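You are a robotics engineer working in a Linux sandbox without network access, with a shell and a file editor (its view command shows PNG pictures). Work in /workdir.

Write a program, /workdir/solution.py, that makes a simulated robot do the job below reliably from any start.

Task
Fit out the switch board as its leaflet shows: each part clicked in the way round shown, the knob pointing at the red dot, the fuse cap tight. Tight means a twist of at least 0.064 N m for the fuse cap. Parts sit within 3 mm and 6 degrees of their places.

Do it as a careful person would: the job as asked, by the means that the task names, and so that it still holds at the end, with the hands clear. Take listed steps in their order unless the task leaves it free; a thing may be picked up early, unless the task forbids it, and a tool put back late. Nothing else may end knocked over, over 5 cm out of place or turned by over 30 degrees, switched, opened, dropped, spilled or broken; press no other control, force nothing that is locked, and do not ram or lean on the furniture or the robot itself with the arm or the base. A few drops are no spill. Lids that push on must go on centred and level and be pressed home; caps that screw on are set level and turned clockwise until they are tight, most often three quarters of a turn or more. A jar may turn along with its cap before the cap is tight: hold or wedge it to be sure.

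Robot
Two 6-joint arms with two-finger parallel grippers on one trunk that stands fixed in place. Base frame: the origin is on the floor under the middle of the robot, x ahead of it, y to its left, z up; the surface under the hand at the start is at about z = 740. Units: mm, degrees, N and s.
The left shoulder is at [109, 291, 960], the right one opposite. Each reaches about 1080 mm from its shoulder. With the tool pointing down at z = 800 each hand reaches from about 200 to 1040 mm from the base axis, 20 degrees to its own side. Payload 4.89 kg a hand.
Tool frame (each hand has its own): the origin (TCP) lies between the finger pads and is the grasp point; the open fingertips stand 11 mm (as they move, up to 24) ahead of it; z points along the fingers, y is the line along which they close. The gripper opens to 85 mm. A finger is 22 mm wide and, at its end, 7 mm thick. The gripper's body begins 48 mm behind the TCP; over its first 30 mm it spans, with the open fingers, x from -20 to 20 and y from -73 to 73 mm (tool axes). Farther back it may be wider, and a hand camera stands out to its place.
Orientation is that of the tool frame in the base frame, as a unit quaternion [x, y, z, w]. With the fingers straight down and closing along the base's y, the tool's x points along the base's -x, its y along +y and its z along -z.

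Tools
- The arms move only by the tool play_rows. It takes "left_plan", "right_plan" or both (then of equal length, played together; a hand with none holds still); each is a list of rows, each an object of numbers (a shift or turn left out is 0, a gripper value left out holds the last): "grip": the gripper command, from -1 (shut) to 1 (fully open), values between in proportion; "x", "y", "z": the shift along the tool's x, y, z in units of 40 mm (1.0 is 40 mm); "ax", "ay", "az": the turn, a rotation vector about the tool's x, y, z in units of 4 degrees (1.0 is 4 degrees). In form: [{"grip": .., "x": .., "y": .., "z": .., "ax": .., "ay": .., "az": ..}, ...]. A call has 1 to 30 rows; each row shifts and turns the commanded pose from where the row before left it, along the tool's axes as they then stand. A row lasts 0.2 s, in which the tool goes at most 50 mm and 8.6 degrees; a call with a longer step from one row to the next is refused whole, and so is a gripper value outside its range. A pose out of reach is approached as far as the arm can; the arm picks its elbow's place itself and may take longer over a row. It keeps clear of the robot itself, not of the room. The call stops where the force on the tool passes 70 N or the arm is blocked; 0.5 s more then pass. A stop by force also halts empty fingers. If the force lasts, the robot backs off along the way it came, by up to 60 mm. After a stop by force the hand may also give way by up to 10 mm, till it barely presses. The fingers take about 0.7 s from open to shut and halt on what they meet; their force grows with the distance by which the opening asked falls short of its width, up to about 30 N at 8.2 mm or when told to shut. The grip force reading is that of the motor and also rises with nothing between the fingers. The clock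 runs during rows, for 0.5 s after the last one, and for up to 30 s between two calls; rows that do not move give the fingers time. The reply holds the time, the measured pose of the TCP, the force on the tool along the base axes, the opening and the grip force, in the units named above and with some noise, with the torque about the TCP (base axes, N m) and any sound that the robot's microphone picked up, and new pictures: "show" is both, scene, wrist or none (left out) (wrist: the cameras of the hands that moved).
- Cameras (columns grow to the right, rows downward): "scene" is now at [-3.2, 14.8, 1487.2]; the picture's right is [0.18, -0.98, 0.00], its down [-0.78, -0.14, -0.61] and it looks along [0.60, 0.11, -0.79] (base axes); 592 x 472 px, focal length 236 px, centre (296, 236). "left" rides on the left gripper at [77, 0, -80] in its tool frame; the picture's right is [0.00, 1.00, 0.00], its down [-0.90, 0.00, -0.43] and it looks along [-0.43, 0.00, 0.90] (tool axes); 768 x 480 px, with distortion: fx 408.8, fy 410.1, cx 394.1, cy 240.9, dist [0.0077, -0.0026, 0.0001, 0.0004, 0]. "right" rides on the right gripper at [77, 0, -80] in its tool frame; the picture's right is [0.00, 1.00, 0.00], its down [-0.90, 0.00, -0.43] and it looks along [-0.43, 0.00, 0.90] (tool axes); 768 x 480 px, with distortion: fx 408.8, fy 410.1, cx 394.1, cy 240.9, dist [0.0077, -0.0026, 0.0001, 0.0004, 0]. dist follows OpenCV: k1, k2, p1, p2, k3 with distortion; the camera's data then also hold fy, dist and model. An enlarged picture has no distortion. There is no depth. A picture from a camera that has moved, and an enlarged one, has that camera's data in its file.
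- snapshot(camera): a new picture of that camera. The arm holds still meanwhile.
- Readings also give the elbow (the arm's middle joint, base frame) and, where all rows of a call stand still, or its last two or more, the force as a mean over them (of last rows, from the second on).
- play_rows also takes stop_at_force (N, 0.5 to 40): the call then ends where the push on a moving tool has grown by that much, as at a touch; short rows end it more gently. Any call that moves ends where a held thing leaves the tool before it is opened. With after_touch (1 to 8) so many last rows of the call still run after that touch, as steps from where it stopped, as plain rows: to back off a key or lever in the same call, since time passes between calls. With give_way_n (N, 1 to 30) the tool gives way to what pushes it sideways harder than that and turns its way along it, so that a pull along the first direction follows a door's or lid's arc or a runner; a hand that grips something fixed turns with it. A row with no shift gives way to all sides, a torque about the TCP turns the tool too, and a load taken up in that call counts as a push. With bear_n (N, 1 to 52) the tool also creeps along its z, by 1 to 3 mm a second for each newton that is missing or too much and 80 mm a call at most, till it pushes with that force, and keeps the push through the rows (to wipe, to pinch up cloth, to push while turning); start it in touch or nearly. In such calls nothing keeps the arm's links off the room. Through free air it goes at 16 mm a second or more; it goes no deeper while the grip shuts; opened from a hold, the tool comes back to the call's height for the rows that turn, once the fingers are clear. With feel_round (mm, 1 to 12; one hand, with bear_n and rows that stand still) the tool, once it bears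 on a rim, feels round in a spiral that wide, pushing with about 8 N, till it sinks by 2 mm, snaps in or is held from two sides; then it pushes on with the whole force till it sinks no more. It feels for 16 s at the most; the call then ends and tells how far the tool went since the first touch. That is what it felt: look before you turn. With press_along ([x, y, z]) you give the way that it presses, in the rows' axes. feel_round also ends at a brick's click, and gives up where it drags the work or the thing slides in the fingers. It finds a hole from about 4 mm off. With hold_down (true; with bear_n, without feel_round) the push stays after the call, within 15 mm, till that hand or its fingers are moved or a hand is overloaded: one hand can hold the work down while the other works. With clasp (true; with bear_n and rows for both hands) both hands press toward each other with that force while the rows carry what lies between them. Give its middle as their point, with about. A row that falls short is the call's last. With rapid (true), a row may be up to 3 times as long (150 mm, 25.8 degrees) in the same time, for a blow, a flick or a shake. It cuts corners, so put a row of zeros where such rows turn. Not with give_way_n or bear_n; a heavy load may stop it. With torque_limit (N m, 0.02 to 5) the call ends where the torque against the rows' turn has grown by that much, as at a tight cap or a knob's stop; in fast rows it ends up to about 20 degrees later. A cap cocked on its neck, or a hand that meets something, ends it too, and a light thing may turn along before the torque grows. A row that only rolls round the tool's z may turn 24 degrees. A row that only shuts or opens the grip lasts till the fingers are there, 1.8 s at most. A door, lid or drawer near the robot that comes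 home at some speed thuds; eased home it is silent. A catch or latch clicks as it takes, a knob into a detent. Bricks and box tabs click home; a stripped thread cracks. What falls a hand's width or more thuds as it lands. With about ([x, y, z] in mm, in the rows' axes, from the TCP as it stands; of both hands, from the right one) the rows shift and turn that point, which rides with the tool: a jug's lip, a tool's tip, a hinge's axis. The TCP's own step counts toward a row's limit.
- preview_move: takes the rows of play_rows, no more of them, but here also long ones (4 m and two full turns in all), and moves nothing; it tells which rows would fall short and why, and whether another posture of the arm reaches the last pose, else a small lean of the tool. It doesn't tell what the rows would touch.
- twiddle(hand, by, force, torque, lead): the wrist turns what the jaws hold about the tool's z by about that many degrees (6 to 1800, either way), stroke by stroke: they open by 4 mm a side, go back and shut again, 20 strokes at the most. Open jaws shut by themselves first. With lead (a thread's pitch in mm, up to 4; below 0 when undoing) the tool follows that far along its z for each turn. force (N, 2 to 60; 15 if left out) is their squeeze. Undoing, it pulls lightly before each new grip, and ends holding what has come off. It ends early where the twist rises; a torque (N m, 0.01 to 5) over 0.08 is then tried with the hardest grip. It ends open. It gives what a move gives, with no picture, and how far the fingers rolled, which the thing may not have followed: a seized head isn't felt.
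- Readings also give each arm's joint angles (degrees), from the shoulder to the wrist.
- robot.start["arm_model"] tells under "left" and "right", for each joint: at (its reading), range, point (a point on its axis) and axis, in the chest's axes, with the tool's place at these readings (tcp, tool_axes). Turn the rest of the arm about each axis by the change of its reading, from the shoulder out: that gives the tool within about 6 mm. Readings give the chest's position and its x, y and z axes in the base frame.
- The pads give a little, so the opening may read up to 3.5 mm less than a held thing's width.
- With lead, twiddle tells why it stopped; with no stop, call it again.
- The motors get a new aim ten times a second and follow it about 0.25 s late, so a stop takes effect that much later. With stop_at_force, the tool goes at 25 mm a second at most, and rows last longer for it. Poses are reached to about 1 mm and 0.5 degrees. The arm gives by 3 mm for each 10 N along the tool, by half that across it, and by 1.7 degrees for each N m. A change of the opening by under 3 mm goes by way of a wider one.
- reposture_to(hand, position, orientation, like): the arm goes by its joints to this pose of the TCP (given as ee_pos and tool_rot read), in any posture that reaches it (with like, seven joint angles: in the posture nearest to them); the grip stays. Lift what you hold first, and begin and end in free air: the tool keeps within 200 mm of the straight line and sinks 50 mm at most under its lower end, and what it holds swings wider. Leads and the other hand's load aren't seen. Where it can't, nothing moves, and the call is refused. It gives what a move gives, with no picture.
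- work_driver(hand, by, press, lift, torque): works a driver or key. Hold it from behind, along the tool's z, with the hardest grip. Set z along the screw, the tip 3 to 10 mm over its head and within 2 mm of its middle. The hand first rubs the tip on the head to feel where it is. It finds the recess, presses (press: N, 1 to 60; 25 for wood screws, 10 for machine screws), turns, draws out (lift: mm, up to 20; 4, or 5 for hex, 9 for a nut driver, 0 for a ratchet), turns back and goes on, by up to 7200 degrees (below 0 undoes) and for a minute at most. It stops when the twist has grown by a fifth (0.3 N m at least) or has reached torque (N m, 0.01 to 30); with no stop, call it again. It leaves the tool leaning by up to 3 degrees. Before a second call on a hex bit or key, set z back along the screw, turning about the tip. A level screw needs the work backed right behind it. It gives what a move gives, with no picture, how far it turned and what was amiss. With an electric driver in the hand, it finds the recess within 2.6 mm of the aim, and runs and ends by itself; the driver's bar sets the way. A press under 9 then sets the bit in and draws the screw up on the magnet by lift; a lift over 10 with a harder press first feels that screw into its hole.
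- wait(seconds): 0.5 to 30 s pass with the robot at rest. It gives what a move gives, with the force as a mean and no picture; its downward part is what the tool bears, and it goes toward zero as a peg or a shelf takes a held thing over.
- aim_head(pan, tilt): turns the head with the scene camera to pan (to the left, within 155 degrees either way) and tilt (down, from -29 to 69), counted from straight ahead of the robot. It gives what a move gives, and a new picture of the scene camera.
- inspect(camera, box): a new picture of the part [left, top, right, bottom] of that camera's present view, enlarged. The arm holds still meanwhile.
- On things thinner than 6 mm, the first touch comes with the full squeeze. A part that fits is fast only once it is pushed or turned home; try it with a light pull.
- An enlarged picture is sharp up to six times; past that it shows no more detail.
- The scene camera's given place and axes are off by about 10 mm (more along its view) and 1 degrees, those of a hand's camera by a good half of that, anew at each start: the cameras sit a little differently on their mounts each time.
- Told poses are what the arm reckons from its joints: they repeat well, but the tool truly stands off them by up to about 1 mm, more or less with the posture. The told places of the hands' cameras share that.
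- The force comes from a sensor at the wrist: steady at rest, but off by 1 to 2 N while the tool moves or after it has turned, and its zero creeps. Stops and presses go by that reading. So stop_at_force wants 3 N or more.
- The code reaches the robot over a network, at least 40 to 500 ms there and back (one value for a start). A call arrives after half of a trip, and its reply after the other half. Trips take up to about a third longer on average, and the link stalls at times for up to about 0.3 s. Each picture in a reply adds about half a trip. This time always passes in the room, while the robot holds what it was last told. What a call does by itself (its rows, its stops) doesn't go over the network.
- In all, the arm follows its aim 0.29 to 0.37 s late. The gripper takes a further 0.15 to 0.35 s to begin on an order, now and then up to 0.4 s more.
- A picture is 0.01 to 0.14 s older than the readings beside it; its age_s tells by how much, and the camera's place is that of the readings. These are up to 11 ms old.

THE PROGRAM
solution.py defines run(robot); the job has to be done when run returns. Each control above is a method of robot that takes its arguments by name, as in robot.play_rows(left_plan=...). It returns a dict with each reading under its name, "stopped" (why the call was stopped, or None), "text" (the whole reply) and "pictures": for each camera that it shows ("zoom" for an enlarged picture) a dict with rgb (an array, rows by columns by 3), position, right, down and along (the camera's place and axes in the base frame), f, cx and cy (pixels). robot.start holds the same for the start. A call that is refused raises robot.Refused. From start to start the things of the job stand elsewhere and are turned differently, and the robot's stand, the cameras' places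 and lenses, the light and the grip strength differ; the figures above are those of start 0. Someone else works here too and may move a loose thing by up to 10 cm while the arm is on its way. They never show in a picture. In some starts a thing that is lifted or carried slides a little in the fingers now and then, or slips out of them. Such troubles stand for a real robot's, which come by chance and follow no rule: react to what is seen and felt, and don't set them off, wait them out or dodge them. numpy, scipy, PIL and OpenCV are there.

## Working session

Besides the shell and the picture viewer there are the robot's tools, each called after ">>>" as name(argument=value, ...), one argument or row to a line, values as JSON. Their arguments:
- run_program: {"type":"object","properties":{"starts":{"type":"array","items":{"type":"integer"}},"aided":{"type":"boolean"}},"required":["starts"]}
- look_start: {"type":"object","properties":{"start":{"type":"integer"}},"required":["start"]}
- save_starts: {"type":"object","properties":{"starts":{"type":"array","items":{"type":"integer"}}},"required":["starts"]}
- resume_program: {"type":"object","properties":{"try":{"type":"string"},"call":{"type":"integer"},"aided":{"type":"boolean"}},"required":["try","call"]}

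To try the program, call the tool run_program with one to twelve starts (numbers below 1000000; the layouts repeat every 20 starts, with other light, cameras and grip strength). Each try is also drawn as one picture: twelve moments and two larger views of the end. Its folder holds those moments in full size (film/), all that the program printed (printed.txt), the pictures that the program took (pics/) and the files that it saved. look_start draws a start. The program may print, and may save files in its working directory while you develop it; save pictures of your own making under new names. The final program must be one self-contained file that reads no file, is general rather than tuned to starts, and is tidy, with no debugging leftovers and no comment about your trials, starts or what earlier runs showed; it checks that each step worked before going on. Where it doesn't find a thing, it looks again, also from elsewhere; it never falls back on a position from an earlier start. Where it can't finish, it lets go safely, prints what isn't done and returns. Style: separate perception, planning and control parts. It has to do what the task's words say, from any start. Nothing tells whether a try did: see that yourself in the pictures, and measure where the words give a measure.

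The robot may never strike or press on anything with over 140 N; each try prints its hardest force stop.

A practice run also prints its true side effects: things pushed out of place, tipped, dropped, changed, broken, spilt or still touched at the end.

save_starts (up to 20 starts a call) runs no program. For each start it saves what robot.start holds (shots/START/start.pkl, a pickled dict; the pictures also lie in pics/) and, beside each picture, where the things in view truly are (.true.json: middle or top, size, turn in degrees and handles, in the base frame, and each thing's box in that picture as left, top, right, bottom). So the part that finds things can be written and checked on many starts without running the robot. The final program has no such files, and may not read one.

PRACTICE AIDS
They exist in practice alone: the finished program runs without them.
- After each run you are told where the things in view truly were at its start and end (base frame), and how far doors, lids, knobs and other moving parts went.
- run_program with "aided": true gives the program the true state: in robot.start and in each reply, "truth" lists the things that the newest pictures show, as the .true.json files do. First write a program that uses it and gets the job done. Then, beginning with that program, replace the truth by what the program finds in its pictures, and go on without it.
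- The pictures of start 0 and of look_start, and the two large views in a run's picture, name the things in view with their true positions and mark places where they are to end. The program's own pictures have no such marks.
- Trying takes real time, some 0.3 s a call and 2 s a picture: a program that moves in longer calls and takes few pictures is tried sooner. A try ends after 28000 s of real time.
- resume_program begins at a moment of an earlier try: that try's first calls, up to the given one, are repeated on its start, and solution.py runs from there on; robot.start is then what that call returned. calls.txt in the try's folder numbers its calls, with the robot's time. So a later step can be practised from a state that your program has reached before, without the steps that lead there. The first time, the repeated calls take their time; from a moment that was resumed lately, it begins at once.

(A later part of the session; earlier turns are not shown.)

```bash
class _P(_pk.Pickler):
    def persistent_id(s,o):
        if isinstance(o,Kind):
            if o.name=='mounting panel': return 'board_after(%d)'%[n for n in range(_G['job'].done,-1,-1) if board_after(n) is o][0]
            return [k for k,v in globals().items() if v is o][0]
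        if isinstance(o,Family): return 'FAMILIES[%d]'%FAMILIES.index(o)
        if isinstance(o,Step): return 'STEPS[%d]'%STEPS.index(o)
        if isinstance(o,Thing): return ('thing',o.kind,o.pose,o.score,o.checked)
        if isinstance(o,Scene): return ('scene',dict(o.__dict__))
        if isinstance(o,View): return ('view',o.idx,dict(o.camera.__dict__),list(o.covers))
def _rec(name,args):
    _G['rec']+=1
    with open(f'rec_{_G["rec"]:03d}_{name}.pkl','wb') as f: _P(f).dump(args)
    return f'#{_G["rec"]}'
def _truth(t,tool=None):
    if not isinstance(t,Thing): return ''
    m=t.middle if tool is None else t.moved(tool).middle
    T=[g for g in _G['truth'] if 'size' in g and (max(g['size'])>100)==(t.kind.shape.radius>60)]
    if not T: return ''
    g=min(T,key=lambda g:np.linalg.norm(m-g['centre'])+50*(t.kind.name not in g['name']))
    return f"TRUE {g['name']} d{(m-g['centre']).round(1)} y{g['yaw']} t{g['tilt']}"
def _wrap(owner,name,rec=False,post=None,top=False,pre=False):
    f=owner[name] if isinstance(owner,dict) else getattr(owner,name)
    def g(*a,**k):
        if top and _G['depth']: return f(*a,**k)
        tag=_rec(name,(a,k)) if rec else ''
        if pre: _log('>>',name,_d(a))
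        t0=_time.process_time(); _G['depth']+=rec
        try: r=f(*a,**k)
        finally: _G['depth']-=rec
        dt=_time.process_time()-t0
        if not pre: _log(name,tag,_d(a) if name not in ('find_parts','plan_transfer') else '','->',_d(r),post(a,r) if post else '',f'cpu{dt:.1f}' if dt>1 else '')
        return r
    if isinstance(owner,dict): owner[name]=g
    else: setattr(owner,name,g)
class _R:
    def __init__(s,r): s.r=r; s.start=r.start; s.Refused=r.Refused
    def __getattr__(s,n):
        def f(**k):
            r=getattr(s.r,n)(**k); _G['n']+=1; _G['t']=r.get('time_s',_G['t'])
            if n=='inspect': _G['truth']=r.get('truth') or []; _G['pic']=r['pictures']['zoom']
            ex=[l[:150] for l in r['text'].split('\n') if not l.startswith(('time_s','left_','right_','chest','head pan','left joints','right joints','truth')) and 'as much as was asked' not in l]
            if ex and n!='inspect': _log('   !',n,ex)
            return r
        return f
_look=Arm.look
def _look2(s,*a,**k):
    v=_look(s,*a,**k); _G['views']+=1; v.idx=_G['views']; p=dict(_G['pic']); p['rgb']=cv2.imencode('.jpg',np.asarray(p['rgb'],np.uint8),[1,98,cv2.IMWRITE_JPEG_SAMPLING_FACTOR,cv2.IMWRITE_JPEG_SAMPLING_FACTOR_444])[1]
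    _pk.dump((p,s.told,s.opening,_G['truth']),open(f'view_{v.idx:03d}.pkl','wb')); return v
Arm.look=_look2
_si=Setback.__init__
def _si2(s,*a): _si(s,*a); _log('SETBACK',*a)
Setback.__init__=_si2
_g=globals()
def _have(o,n): return n in o if isinstance(o,dict) else hasattr(o,n)
for _o,_n,_k in [(_g,'identify',dict(rec=True,top=True,post=lambda a,r:_truth(r))),(_g,'recognise',dict(rec=True,top=True,post=lambda a,r:_truth(r))),(_g,'track',dict(rec=True,top=True,post=lambda a,r:_truth(r))),
    (_g,'find_in_seat',dict(rec=True,top=True,post=lambda a,r:_truth(r))),
    (_g,'find_in_hand',dict(rec=True,post=lambda a,r:f'slid {r.middle-a[0].middle} {turn_of(r.pose@inverse(a[0].pose))} '+_truth(r,a[1].tool))),
    (_g,'calibrate',dict(rec=True,post=lambda a,r:f'{a[0].mount[:3,3]} {turn_of(a[0].mount)} lev {a[0].level[2,3]:.1f}')),
    (Scene,'find_trays',dict(rec=True,post=lambda a,r:_d(a[0].fixtures))),(Scene,'find_parts',dict(rec=True,post=lambda a,r:_d(a[0].parts))),
    (Job,'plan',{}),(Job,'press_home',{}),(Job,'aim',{}),(Job,'fit_part',dict(pre=True)),(Job,'recover',dict(pre=True)),(Job,'put_down',dict(pre=True)),
    (Arm,'twist',{}),(Arm,'grasp',dict(post=lambda a,r:a[0].opening)),
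    (Arm,'feel',dict(post=lambda a,r:f'at {(a[0].pose[:3,3]-a[1][:3,3]).round(1)} {turn_of(a[0].pose@inverse(a[1]))} F{a[0].reply[a[0].name+"_contact_force"]}'))]:
    if _have(_o,_n): _wrap(_o,_n,**_k)
_ji=Job.__init__
def _ji2(s,r): _G['job']=s; _ji(s,r)
Job.__init__=_ji2
_run=run
def run(robot):
    try: _run(_R(robot))
    except Exception: _log(_tb.format_exc()); raise
    _log('END',_G['job'].done,_G['job'].sounds.count('snap'),_G['job'].sounds.count('pop'),f'cpu {_time.process_time():.0f}')
E
cat > dev/build.sh <<'E'
#!/bin/bash
# build.sh [extra files...]  : joins dev/src into solution.py
cd /workdir
python3 - "$@" <<'P'
import glob,sys
s='\n\n'.join(open(f).read() for f in sorted(glob.glob('dev/src/*.py')))
for f in sys.argv[1:]: s+=open(f).read()
compile(s,'solution.py','exec'); open('solution.py','w').write(s); print(len(s.splitlines()),'lines')
P
E
chmod +x dev/build.sh; dev/build.sh dev/debug.py
cat > dev/t9.py <<'E'
exec(open('/workdir/dev/common.py').read())
for s in map(int,sys.argv[1:]):
    S,L,T=prep(s); sc=Scene(); sc.board,sc.leaflet,sc.trays=L[0],L[2],L[3:]; sc.bare=bare_places(Plan(S,*sc.area,20))
    sc.find_parts(S,[st.kind for st in STEPS],*sc.area)
    j=Job.__new__(Job); j.scene=sc; j.doubts=[]
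    class A: pass
    j.arms={sd:A() for sd in (1,-1)}
    for sd in (1,-1): j.arms[sd].pose=rest_pose(sd)
    o=f'{s} vp{[len(viewpoints(sd,sc.board.middle+[0,0,28],220,sc.obstacles())) for sd in (1,-1)]} '
    for j.done,st in enumerate(STEPS):
        sc.board=Thing(board_after(j.done),sc.board.pose)
        for k in range(3):
            part=j.likeliest(st.kind); t0=time.time()
            if part is None: o+=f' NONE {st.kind.name}'; break
            try: tr,direct=j.plan(part,st)
            except Setback as e: o+=f' [{e} {part.middle.round()} {time.time()-t0:.0f}s]'; sc.parts.remove(part); continue
            dt=time.time()-t0; sc.parts.remove(part)
            r1=plan_route(tr.side,j.arms[tr.side].pose,tr.pick@shift(z=-HOVER),tr.opening,None,sc.obstacles())
            r2=plan_route(tr.side,tr.pick,tr.place,tr.width,part.moved(inverse(tr.pick)),sc.obstacles())
            j.arms[tr.side].pose=tr.place; j.arms[-tr.side].pose=rest_pose(-tr.side)
            o+=f' {"LR"[tr.side<0]}{tr.cost:.1f}'+(f'({part.kind.name[:7]} w{tr.width} t{angle_between(tr.pick[:3,2],-UP):.0f} {dt:.0f}s)' if tr.cost>2 or dt>2 else '')+('' if r1 and r2 else ' NOROUTE')
            if direct: break
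            o+=f'->{tr.place[:2,3].round()}'; sc.parts.append(part.moved(tr.place@inverse(tr.pick))); sc.parts[-1].kind=st.kind
    print(o,flush=True)
E
(python3 dev/t9.py $(seq 20 29) > dev/o1.txt 2>&1 & python3 dev/t9.py $(seq 30 39) > dev/o2.txt 2>&1; wait); cat dev/o1.txt dev/o2.txt
```

```text
1824 lines
20 vp[3, 3]  L0.8 L0.7 L1.3 L0.7 L0.4 L0.5 L0.8 L1.4 L0.7 [the fingers cannot get at the fan regulator [ 677. -326.  755.] 2s] L16.1(fan reg w40.0 t45 1s)->[318. 239.] L10.5(socket  w45.0 t43 0s)->[328. 129.] R0.8 R0.0 R3.0(fuse ca w18.5 t0 2s) R0.3
21 vp[3, 3]  L0.4 L0.1 L2.1(light s w45.0 t0 0s) L0.8 L0.7 L0.4 L0.1 L0.8 L0.4 L0.8 R0.9 R0.1 R1.3 R0.7
22 vp[3, 3]  L0.8 L1.2 L4.1(light s w45.0 t0 0s) L0.8 L0.8 L0.7 L0.8 L0.5 L0.6 L1.2 R3.1(face pl w23.6 t2 0s) R0.1 R1.8 R4.9(regulat w26.9 t0 4s)
23 vp[3, 3]  L0.4 L0.0 L0.2 L0.8 L0.7 L0.6 L0.7 L0.8 L0.5 L0.9 R3.3(face pl w23.6 t1 0s) R0.0 R5.7(fuse ca w18.5 t0 4s) R0.3
24 vp[3, 3]  L0.4 L0.2 L0.1 L0.5 L0.9 L6.4(indicat w22.0 t15 0s) L1.1 L0.1 L0.3 L0.0 R1.0 R0.1 R0.9(fuse ca w18.5 t0 3s) R0.1
25 vp[3, 3]  L1.0 L0.9 L0.6 L0.9 L5.2(fan reg w44.5 t0 0s) L0.6 L0.4 L0.4 L0.0 L0.9 R0.8 R0.1 R0.9(fuse ca w18.5 t0 3s) R0.8
26 vp[3, 3]  L0.3 L0.2 L0.2 L0.8 L0.3 L0.5 L0.4 L0.2 L0.7 L0.2 L0.4 L0.0 [the fingers cannot get at the fuse cap [ 495. -319.  753.] 33s] NONE fuse cap L0.9
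27 vp[3, 3]  L0.3 L0.8 L0.8 L0.6 L1.1 L0.8 L0.8 L0.8 L0.5 L0.8 R3.4(face pl w23.6 t1 0s) R0.1 R0.9(fuse ca w18.5 t0 3s) R0.3
28 vp[3, 3]  L0.6 L0.7 L2.7(light s w45.0 t0 0s) L0.2 L0.7 L0.0 [the fingers cannot get at the fuse holder [996. 270. 759.] 4s] [the fingers cannot get at the fuse holder [ 809. -369.  755.] 6s] NONE fuse holder L0.1 L0.7 L0.7 R3.3(face pl w23.6 t4 0s) R0.1 R0.9(fuse ca w18.5 t0 3s) R0.7
29 vp[3, 3]  L0.9 L0.2 L1.2 L0.7 L0.2 L0.7 L0.1 L0.8 L0.8 L0.8 R0.5 R0.1 R2.1(fuse ca w18.5 t0 1s) R0.5
30 vp[3, 3]  L0.3 L0.7 L0.2 L0.8 L0.4 L0.8 L0.3 L0.1 L2.3(blank m w45.0 t0 0s) L1.1 R1.1 R0.1 R0.9(fuse ca w18.5 t0 3s) R0.6
31 vp[3, 3]  L0.7 L1.4 L0.3 L12.7(light s w45.0 t41 0s)->[372. 194.] L0.9 L1.3 L0.5 L0.8 L4.0(power s w45.0 t0 0s) L0.2 L0.7 R1.0 R0.1 R0.9 R1.3
32 vp[3, 3]  L0.2 L0.1 L1.1 L0.8 L0.4 L0.7 L0.4 L0.1 L0.7 L0.7 R2.7(face pl w23.6 t1 0s) R0.1 R0.9(fuse ca w18.5 t0 3s) R0.7
33 vp[3, 3]  L0.2 L0.8 L0.3 L1.1 L0.8 L0.1 L0.8 L0.2 L0.5 L1.0 R2.6(face pl w23.6 t0 0s) R0.1 R0.9(fuse ca w18.5 t0 3s) R0.4
34 vp[3, 3]  L0.6 L0.9 L0.6 L0.2 L3.6(fan reg w45.0 t0 0s) L1.9(indicat w45.0 t4 12s)->[497. -14.] L13.1(indicat w45.0 t43 0s)->[466. -95.] L0.2 L1.1 L1.6 L3.1(blank m w45.0 t15 0s) L0.7 R3.5(face pl w23.6 t2 0s) R0.1 R0.9 R0.2
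35 vp[3, 3]  L0.3 L0.4 L0.4 L0.3 L0.5 L0.5 L0.8 L1.1 L0.2 R1.9 R0.7 R0.1 R0.9(fuse ca w18.5 t0 3s) R0.2
36 vp[3, 3]  L1.0 L1.1 L1.1 L3.6(light s w45.0 t0 0s) L0.5 L0.8 L1.0 L0.7 L7.3(blank m w22.0 t15 0s) L0.7 R1.5 R0.1 R1.1 R0.4
37 vp[3, 3]  L0.6 L0.2 L0.8 L0.1 L6.1(fan reg w45.0 t30 0s) L0.1 L1.0 L0.2 L0.5 L0.6 R3.2(face pl w23.6 t1 0s) R0.1 R0.8(fuse ca w18.5 t0 2s) R0.4
38 vp[3, 3]  L1.0 L0.2 L0.4 L0.8 L0.6 L0.8 L0.7 L0.2 L0.7 L0.7 L0.3 L0.1 R0.9(fuse ca w18.5 t0 4s) R0.3
39 vp[3, 3]  L0.6 L0.2 L0.7 L12.8(light s w45.0 t41 0s)->[451.  73.] L1.0 L0.7 L0.2 NONE fuse holder L0.9 L0.5 L0.2 R1.0 R0.1 R2.5(fuse ca w18.5 t0 1s) R1.8
```

```bash
cd /workdir && wc -l dev/src/*.py dev/debug.py && cat dev/src/10_geometry.py dev/src/20_catalogue.py
```

```text
  225 dev/src/10_geometry.py
  219 dev/src/20_catalogue.py
  592 dev/src/30_perception.py
  247 dev/src/40_planning.py
  134 dev/src/50_control.py
  305 dev/src/60_job.py
   92 dev/debug.py
 1814 total
"""Fits out the switch board in the order of its leaflet.

The file has five parts: geometry and the catalogue of shapes, perception,
planning, control, and the job that ties them together.  Lengths are in mm,
angles in degrees, and poses are 4 x 4 matrices in the base frame.
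"""
import functools
import itertools
import re
from dataclasses import dataclass

import cv2
import numpy as np
from scipy import ndimage
from scipy.optimize import least_squares
from scipy.spatial.transform import Rotation

# =============================================================================
# Geometry
# =============================================================================

UP = np.array([0.0, 0.0, 1.0])


def frame(position=(0, 0, 0), yaw=0.0, pitch=0.0, roll=0.0):
    """The pose turned by roll about x, then pitch about y, then yaw about z."""
    pose = np.eye(4)
    pose[:3, :3] = Rotation.from_euler("xyz", [roll, pitch, yaw], degrees=True).as_matrix()
    pose[:3, 3] = position
    return pose


def shift(x=0.0, y=0.0, z=0.0):
    pose = np.eye(4)
    pose[:3, 3] = x, y, z
    return pose


def motion(step, pivot=(0, 0, 0)):
    """A shift (step[:3]) and a turn (rotation vector step[3:]) about a pivot."""
    pose = np.eye(4)
    pose[:3, :3] = cv2.Rodrigues(np.radians(np.asarray(step[3:], float)))[0]
    pose[:3, 3] = np.add(step[:3], pivot) - pose[:3, :3] @ pivot
    return pose


def inverse(pose):
    return np.linalg.inv(pose)


def carry(pose, points):
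    return np.asarray(points, float) @ pose[:3, :3].T + pose[:3, 3]


def unit(vectors):
    return vectors / np.maximum(np.linalg.norm(vectors, axis=-1, keepdims=True), 1e-9)


def wrap(angle):
    return (angle + 180.0) % 360.0 - 180.0


def bearing(vector):
    return np.degrees(np.arctan2(vector[1], vector[0]))


def angle_between(a, b):
    return np.degrees(np.arccos(np.clip(unit(a) @ unit(b), -1, 1)))


def turn_of(pose):
    return Rotation.from_matrix(pose[:3, :3]).as_rotvec(degrees=True)


def apart(a, b):
    """The distance and the angle between two poses."""
    return np.linalg.norm(a[:3, 3] - b[:3, 3]), np.linalg.norm(turn_of(inverse(a) @ b))


def rectangle(width, length, z, x=0.0, y=0.0):
    corners = np.array([[1, -1, 0], [1, 1, 0], [-1, 1, 0], [-1, -1, 0]])
    return corners * [width / 2, length / 2, 0] + [x, y, z]


def circle(diameter, z, x=0.0, y=0.0):
    angles = np.linspace(0, 2 * np.pi, 32 if diameter > 10 else 16, endpoint=False)
    return np.c_[np.cos(angles), np.sin(angles), 0 * angles] * diameter / 2 + [x, y, z]


def normal_of(polygon):
    return unit(np.cross(polygon, np.roll(polygon, -1, 0)).sum(0))


def along_edge(a, b, spacing):
    count = max(1, int(round(np.linalg.norm(b - a) / spacing)))
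    return a + ((np.arange(count) + 0.5) / count)[:, None] * (b - a)


class Solid:
    """A convex body of one colour, lofted through rings from bottom to top."""

    def __init__(self, colour, *rings):
        self.colour, self.rings = colour, rings
        self.corners = np.vstack(rings)
        n = len(rings[0])
        self.faces = [list(range(n))[::-1], list(range(len(self.corners) - n, len(self.corners)))]
        for low in range(0, len(self.corners) - n, n):
            self.faces += [[low + i, low + (i + 1) % n, low + n + (i + 1) % n, low + n + i]
                           for i in range(n)]
        self.normals = np.array([normal_of(self.corners[face]) for face in self.faces])
        self.offsets = (self.corners @ self.normals.T).max(0)

    def moved(self, pose):
        return Solid(self.colour, *(carry(pose, ring) for ring in self.rings))

    def distance(self, points):
        """How far points are outside, at the least; negative inside."""
        return (points @ self.normals.T - self.offsets).max(-1)

    def joins(self, other):
        """Whether two solids of one colour come so near that they may merge."""
        return (self.colour == other.colour and (self.corners.min(0) <= other.corners.max(0)).all()
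                and (other.corners.min(0) <= self.corners.max(0)).all())

    def hides(self, points, eye):
        """Which points the solid hides from an eye."""
        outside = points @ self.normals.T - self.offsets + 0.03
        rate = (eye - points) @ self.normals.T
        crossing = -outside / np.where(np.abs(rate) < 1e-9, 1e-9, rate)
        enters = np.where(rate < 0, crossing, 0).max(1)
        leaves = np.where(rate >= 0, crossing, 1).min(1)
        return enters < leaves

    def edges(self):
        """Each edge's ends and the normals of the two faces that meet there."""
        owner = {(a, b): normal for face, normal in zip(self.faces, self.normals)
                 for a, b in zip(face, face[1:] + face[:1])}
        return [(self.corners[a], self.corners[b], normal, owner[b, a])
                for (a, b), normal in owner.items() if a < b]


def block(colour, width, length, low, high, x=0.0, y=0.0):
    return Solid(colour, rectangle(width, length, low, x, y), rectangle(width, length, high, x, y))


class Shape:
    """Solids with flat marks (colour, polygon), sampled along edges and over faces."""

    def __init__(self, solids, marks=(), spacing=2.0):
        self.solids, self.marks = solids, marks
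        self.corners = np.vstack([solid.corners for solid in solids])
        self.middle = (self.corners.min(0) + self.corners.max(0)) / 2
        self.radius = np.linalg.norm(self.corners - self.middle, axis=1).max()
        self._sample_edges(spacing)
        self._sample_faces(1.5 * spacing)

    def _sample_edges(self, spacing):
        rows = []

        def add(a, b, left, right, twins=()):
            points = along_edge(a, b, spacing)
            length = np.linalg.norm(b - a) / len(points)
            for twin, side in itertools.product(twins, (0.3, -0.3)):
                points = points[twin.distance(points + side * (left - right)) > 0]
            rows.extend(np.r_[point, unit(b - a), left, right, length] for point in points)

        for solid in self.solids:
            twins = [other for other in self.solids if other is not solid and other.joins(solid)]
            for edge in solid.edges():
                add(*edge, twins)
        for _, polygon in self.marks:
            normal = normal_of(polygon)
            for a, b in zip(polygon, np.roll(polygon, -1, 0)):
                add(a, b, normal, -normal)
        rows = np.array(rows)
        self.points, self.tangents, self.left, self.right = np.split(rows[:, :12], 4, axis=1)
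        self.lengths = rows[:, 12]

    def _sample_faces(self, spacing):
        def depth(points, polygon):
            inward = unit(np.cross(normal_of(polygon), np.roll(polygon, -1, 0) - polygon))
            return (points @ inward.T - (polygon * inward).sum(1)).min(1)

        def spots(polygon, step, margin):
            centre, across = polygon.mean(0), unit(polygon[1] - polygon[0])
            reach = np.linalg.norm(polygon - centre, axis=1).max() // step
            u, v = np.mgrid[-reach:reach + 1, -reach:reach + 1].reshape(2, -1, 1) * step
            points = centre + u * across + v * np.cross(normal_of(polygon), across)
            return points[depth(points, polygon) > margin]

        rows = []
        for solid in self.solids:
            for face, normal in zip(solid.faces, solid.normals):
                points = spots(solid.corners[face], spacing, 0.55)
                for _, polygon in self.marks:
                    if normal_of(polygon) @ normal > 0.99:
                        points = points[depth(points, polygon) < -0.8]
                rows.extend(np.r_[point, normal, solid.colour] for point in points)
        for index, (colour, polygon) in enumerate(self.marks):
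            small = np.ptp(polygon, axis=0).max() < 18
            points = spots(polygon, 0.9 if small else spacing, 0.55)
            for _, later in self.marks[index + 1:]:
                if normal_of(later) @ normal_of(polygon) > 0.99:
                    points = points[depth(points, later) < -0.8]
            rows.extend(np.r_[point, normal_of(polygon), colour] for point in points)
        self.spots, self.spot_normals, self.spot_colours = np.split(np.array(rows), 3, axis=1)

    def distance(self, points):
        return np.min([solid.distance(points) for solid in self.solids], axis=0)

    def hides(self, points, eye):
        return np.any([solid.hides(points, eye) for solid in self.solids], axis=0)

    def outline(self, eye):
        """Indices of the edge samples on silhouettes and marks that an eye sees."""
        sight = eye - self.points
        index = np.flatnonzero(((sight * self.left).sum(1) > 0) != ((sight * self.right).sum(1) > 0))
        return index[~self.hides(self.points[index], eye)]

    def surface(self, eye):
        """Indices of the face samples that an eye sees well."""
        index = np.flatnonzero((unit(eye - self.spots) * self.spot_normals).sum(1) > 0.25)
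        return index[~self.hides(self.spots[index], eye)]


# =============================================================================
# Catalogue: what the things look like, and where the leaflet puts them
# =============================================================================

BLACK, DARK, SLATE, GREY = (35, 35, 35), (75, 75, 77), (128, 128, 130), (168, 169, 172)
PALE, WHITE, METAL, BROWN = (205, 205, 200), (235, 235, 232), (150, 150, 148), (85, 72, 55)
RED, ORANGE, YELLOW, BRASS = (175, 62, 56), (235, 135, 38), (225, 185, 45), (190, 145, 40)

TABLE = 740.0
MODULE_HEIGHT, MODULE_SUNK = 32.0, 22.0     # a module sinks into its slot up to its head
PANEL_HEIGHT, SLOT_PITCH, ROW = 57.0, 22.5, 35.0
PLATE_HEIGHT, PLATE_BAR = 9.0, 23.6
TRAY_FLOOR, TRAY_RIM = 4.0, 14.0
FUSE_STAND = shift(0, -95, TRAY_FLOOR)      # in the frame of its tray
ROUND = tuple(range(0, 360, 15))


@dataclass
class Grip:
    """A way to hold a thing."""
    point: tuple            # what lies between the pads
    yaws: tuple             # 0 closes along the thing's y
    width: float
    depth: float            # how far the fingertips best pass the point
    cost: float = 0.0


@dataclass(eq=False)
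class Kind:
    """A sort of thing.  Its frame has the origin under its middle and z up."""
    name: str
    shape: Shape
    grips: tuple = ()
    turns: tuple = (0,)     # the turns about z that leave it the same


@dataclass(eq=False)
class Thing:
    kind: Kind
    pose: np.ndarray
    score: float = 1.0
    checked: bool = False   # seen from close by

    @property
    def middle(self):
        return carry(self.pose, self.kind.shape.middle)

    @property
    def tilt(self):
        return angle_between(self.pose[:3, 2], UP)

    def moved(self, pose):
        return Thing(self.kind, pose @ self.pose)

    def distance(self, points):
        return self.kind.shape.distance(carry(inverse(self.pose), points))

    def hides(self, points, eye):
        back = inverse(self.pose)
        return self.kind.shape.hides(carry(back, points), carry(back, eye))


def bevelled(colour, width, length, low, high, bevel, tilt=np.eye(4)):
    """A block with a bevel round its top, which may slope."""
    brim = carry(shift(z=high) @ tilt, rectangle(width, length, -bevel))
    top = carry(shift(z=high) @ tilt, rectangle(width - 2 * bevel, length - 2 * bevel, 0))
    return Solid(colour, brim * [1, 1, 0] + [0, 0, low], brim, top)


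def drum(colour, diameter, low, high, bevel=0.0):
    rings = [circle(diameter, low), circle(diameter, high - bevel)]
    return Solid(colour, *rings, *([circle(diameter - 2 * bevel, high)] if bevel else []))


def module(name, units, solids=(), marks=(), turns=(0,), colour=DARK, bevel=1.0):
    width = units * SLOT_PITCH - 0.5
    body = Solid(PALE, rectangle(width - 6.5, 36, 0), rectangle(width - 2.5, 40, 2),
                 rectangle(width - 2.5, 40, MODULE_SUNK))
    head = bevelled(colour, width, 45, MODULE_SUNK, MODULE_HEIGHT, bevel)
    screws = [(BRASS, carry(frame((0, side * 20.1, 11), roll=-side * 90), circle(6, 0)))
              for side in (1, -1)]
    grips = (Grip((0, 0, 27), (0, 180), 45, 10), Grip((0, 0, 11), (0, 180), 40, 7, cost=5),
             *(Grip((0, y, 27), (90, 270), width, 10, cost=3 + abs(y) / 6) for y in (-12, 0, 12)))
    return Kind(name, Shape([body, head, *solids], [*screws, *marks]), grips, turns)


def rocker_module(name, colour):
    tilt = frame(roll=-4.5)
    bar = carry(shift(z=34.75) @ tilt, rectangle(8, 3, 0, y=-11.75))
    return module(name, 1, [bevelled(colour, 17, 36, 31.9, 34.65, 0.8, tilt)], [(WHITE, bar)])


def regulator_module():
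    dots = [(RED, 90, 5.6), (WHITE, 30, 1.6), (WHITE, -30, 2.0), (WHITE, -90, 2.5),
            (WHITE, -150, 3.0), (WHITE, 150, 3.4)]
    return module("fan regulator", 2, [drum(METAL, 6.2, 32, 41, 1)],
                  [(colour, carry(frame(yaw=angle), circle(size, 32.1, x=18)))
                   for colour, angle, size in dots])


def socket_module():
    holes = [(7.8, 0, 11), (4.6, 9.4, -1), (4.6, -9.4, -1), (5.6, 9.4, -10), (5.6, -9.4, -10)]
    return module("socket module", 2, marks=[(SLATE, rectangle(38.7, 39, 32.1))]
                  + [(BLACK, circle(size, 32.15, x, y)) for size, x, y in holes])


def plate_shape():
    rim = 80 - 2 * ROW + PLATE_BAR / 2
    return Shape([block(BLACK, 200, PLATE_BAR, 0, PLATE_HEIGHT)]
                 + [block(BLACK, 200, rim, 0, PLATE_HEIGHT, y=s * (80 - rim / 2)) for s in (1, -1)]
                 + [block(BLACK, 32, 160, 0, PLATE_HEIGHT, x=s * 84) for s in (1, -1)], spacing=4)


def tray_shape(width, fittings=()):
    walls = [block(WHITE, width, 4, 0, TRAY_RIM, y=s * 138) for s in (1, -1)]
    walls += [block(WHITE, 4, 280, 0, TRAY_RIM, x=s * (width / 2 - 2)) for s in (1, -1)]
    return Shape([block(WHITE, width, 280, 0, TRAY_FLOOR), *walls, *fittings], spacing=6)


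def leaflet_shape():
    """A sheet of four by three pictures that leans back on a stand."""
    sheet = frame((0, -96.5, 1), roll=62)
    board = Solid(WHITE, *(carry(sheet, rectangle(420, 300, z, y=150)) for z in (-2, 0)))
    stand = Solid(GREY, rectangle(400, 180, 0, y=6), rectangle(400, 2, 200, y=16))
    cells = [(WHITE, carry(sheet, rectangle(100.5, 85, 0.1, x, y)))
             for x in (-152, -50.7, 50.7, 152) for y in (50, 136, 222)]
    return Shape([board, stand], cells, spacing=20)


SWITCH = rocker_module("light switch", DARK)
POWER = rocker_module("power switch", RED)
HOLDER = module("fuse holder", 1, [drum(BRASS, 12.1, 32, 38)], bevel=0.4, marks=[
    (YELLOW, rectangle(15.8, 4.2, 32.1, y=-16.5)), (BLACK, circle(8, 38.05))])
LAMP = module("indicator lamp", 1, [bevelled(ORANGE, 14, 26, 31.9, 34, 1)], turns=(0, 180))
BLANK = module("blank module", 1, turns=(0, 180), colour=GREY)
REGULATOR, SOCKET = regulator_module(), socket_module()
NARROW, WIDE = (SWITCH, POWER, HOLDER, LAMP, BLANK), (REGULATOR, SOCKET)

PLATE = Kind("face plate", plate_shape(), (Grip((0, 0, 7), (0, 180), PLATE_BAR, 9.5),), (0, 180))
FUSE = Kind("fuse", Shape([drum(METAL, 6.3, 0, 6), drum(PALE, 6.1, 6, 26), drum(METAL, 6.3, 26, 32, 0.5)],
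                          [(METAL, circle(5.3, 32.05))], spacing=1),
            (Grip((0, 0, 24), ROUND, 6.2, 8),), ROUND)
CAP = Kind("fuse cap", Shape([drum(YELLOW, 18.5, 0, 18.2, 1)], [
    (YELLOW, circle(16.5, 18.25)), (BROWN, circle(12.6, -0.05)[::-1])]),
    (Grip((0, 0, 10), ROUND, 18.5, 8.5),), ROUND)
KNOB = Kind("regulator knob", Shape([drum(METAL, 26.8, 0, 15, 1)], [
    (PALE, circle(24.7, 15.05)), (RED, rectangle(2.2, 10.2, 15.2, y=7)),
    (SLATE, circle(8.8, -0.05)[::-1])]), (Grip((0, 0, 9), ROUND, 26.9, 7.5),))

MODULE_TRAY = Kind("module tray", tray_shape(240), turns=(0, 180))
PLATE_TRAY = Kind("plate tray", tray_shape(250, [
    block(WHITE, 8, 138, 0, 16, -78, 40), block(WHITE, 8, 138, 0, 16, 78, 40),
    block(WHITE, 22, 22, 0, 17, 0, -95)]))
LEAFLET = Kind("leaflet", leaflet_shape())
TABLE_TOP = Kind("table", Shape([block(PALE, 2400, 2400, -40, 0)], spacing=400))
WALL = Kind("wall", Shape([block(PALE, 400, 2400, 0, 1000, x=300)], spacing=400))  # from the leaflet

# The leaflet's steps 2 to 6 as (kind, column, row), with the panel's arrow along +y.
SLOTS = [(SWITCH, -2.5, 1), (SWITCH, -1.5, 1), (SWITCH, -0.5, 1), (SWITCH, 0.5, 1),
         (REGULATOR, 2, 1), (LAMP, -1.5, -1), (HOLDER, -2.5, -1), (POWER, -0.5, -1),
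         (BLANK, 2.5, -1), (SOCKET, 1, -1)]


@dataclass(eq=False)
class Step:
    """The fitting of one part."""
    kind: Kind
    seat: np.ndarray        # its pose in the frame of the panel
    mouth: float            # how far above its seat it begins to enter
    caught: float           # how far above its seat it may be let go
    face: float             # the height of the face on which it is pressed home
    force: float            # and how hard
    straddle: float = 0.0   # the opening of the fingers that press
    clicks: bool = True


def leaflet_steps():
    steps = [Step(kind, shift(column * SLOT_PITCH, row * ROW, PANEL_HEIGHT - MODULE_SUNK),
                  mouth=MODULE_SUNK, caught=17.5, face=MODULE_HEIGHT, force=20, straddle=39)
             for kind, column, row in SLOTS]
    seats = {step.kind: step.seat for step in steps}
    return steps + [
        Step(PLATE, shift(z=PANEL_HEIGHT), mouth=18, caught=19, face=PLATE_HEIGHT, force=15),
        Step(FUSE, seats[HOLDER] @ shift(z=14), mouth=24, caught=19, face=32, force=5, clicks=False),
        Step(CAP, seats[HOLDER] @ shift(z=35.2), mouth=3, caught=1.5, face=18, force=5, clicks=False),
        Step(KNOB, seats[REGULATOR] @ shift(z=32.3), mouth=9, caught=5, face=15, force=12)]


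STEPS = leaflet_steps()


@functools.lru_cache(maxsize=None)
def board_after(count):
    """The panel with the parts of the first steps on it."""
    solids = [block(BROWN, 260, 200, 0, 18), block(PALE, 186, 146, 18, PANEL_HEIGHT)]
    marks = [(YELLOW, np.array([[-9, 82, 18.1], [9, 82, 18.1], [0, 96, 18.1]]))]
    marks += [(BLACK, rectangle(SLOT_PITCH * (1 + (kind in WIDE)) - 2.3, 40.7, PANEL_HEIGHT + 0.05,
                                column * SLOT_PITCH, row * ROW)) for kind, column, row in SLOTS[count:]]
    for step in STEPS[:count]:
        solids += [solid.moved(step.seat) for solid in step.kind.shape.solids]
        marks += [(colour, carry(step.seat, polygon)) for colour, polygon in step.kind.shape.marks]
    return Kind("mounting panel", Shape(solids, marks, spacing=4))


def fingertip_reach(opening):
    """How far the fingertips stand ahead of the TCP."""
    return np.interp(opening, [0, 6, 20, 30, 45, 60, 70, 85],
                     [23.8, 24.1, 24.1, 23.6, 21.9, 18.9, 16.3, 11.0])


def finger_solids(opening):
    """Pads, fingers and links in the tool frame."""
    tip, solids = fingertip_reach(opening), []
    for side in (1, -1):
        for width, inner, outer, front, back in ((22.4, -0.2, 7.4, 0, 38), (16, 0, 14.5, 5, 40),
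                                                 (28, 0, 24, 38, 50), (36, 0, 36, 44, 75)):
            solids.append(block(BLACK, width, outer - inner, tip - back, tip - front,
                                y=side * (opening + inner + outer) / 2))
    return solids
```

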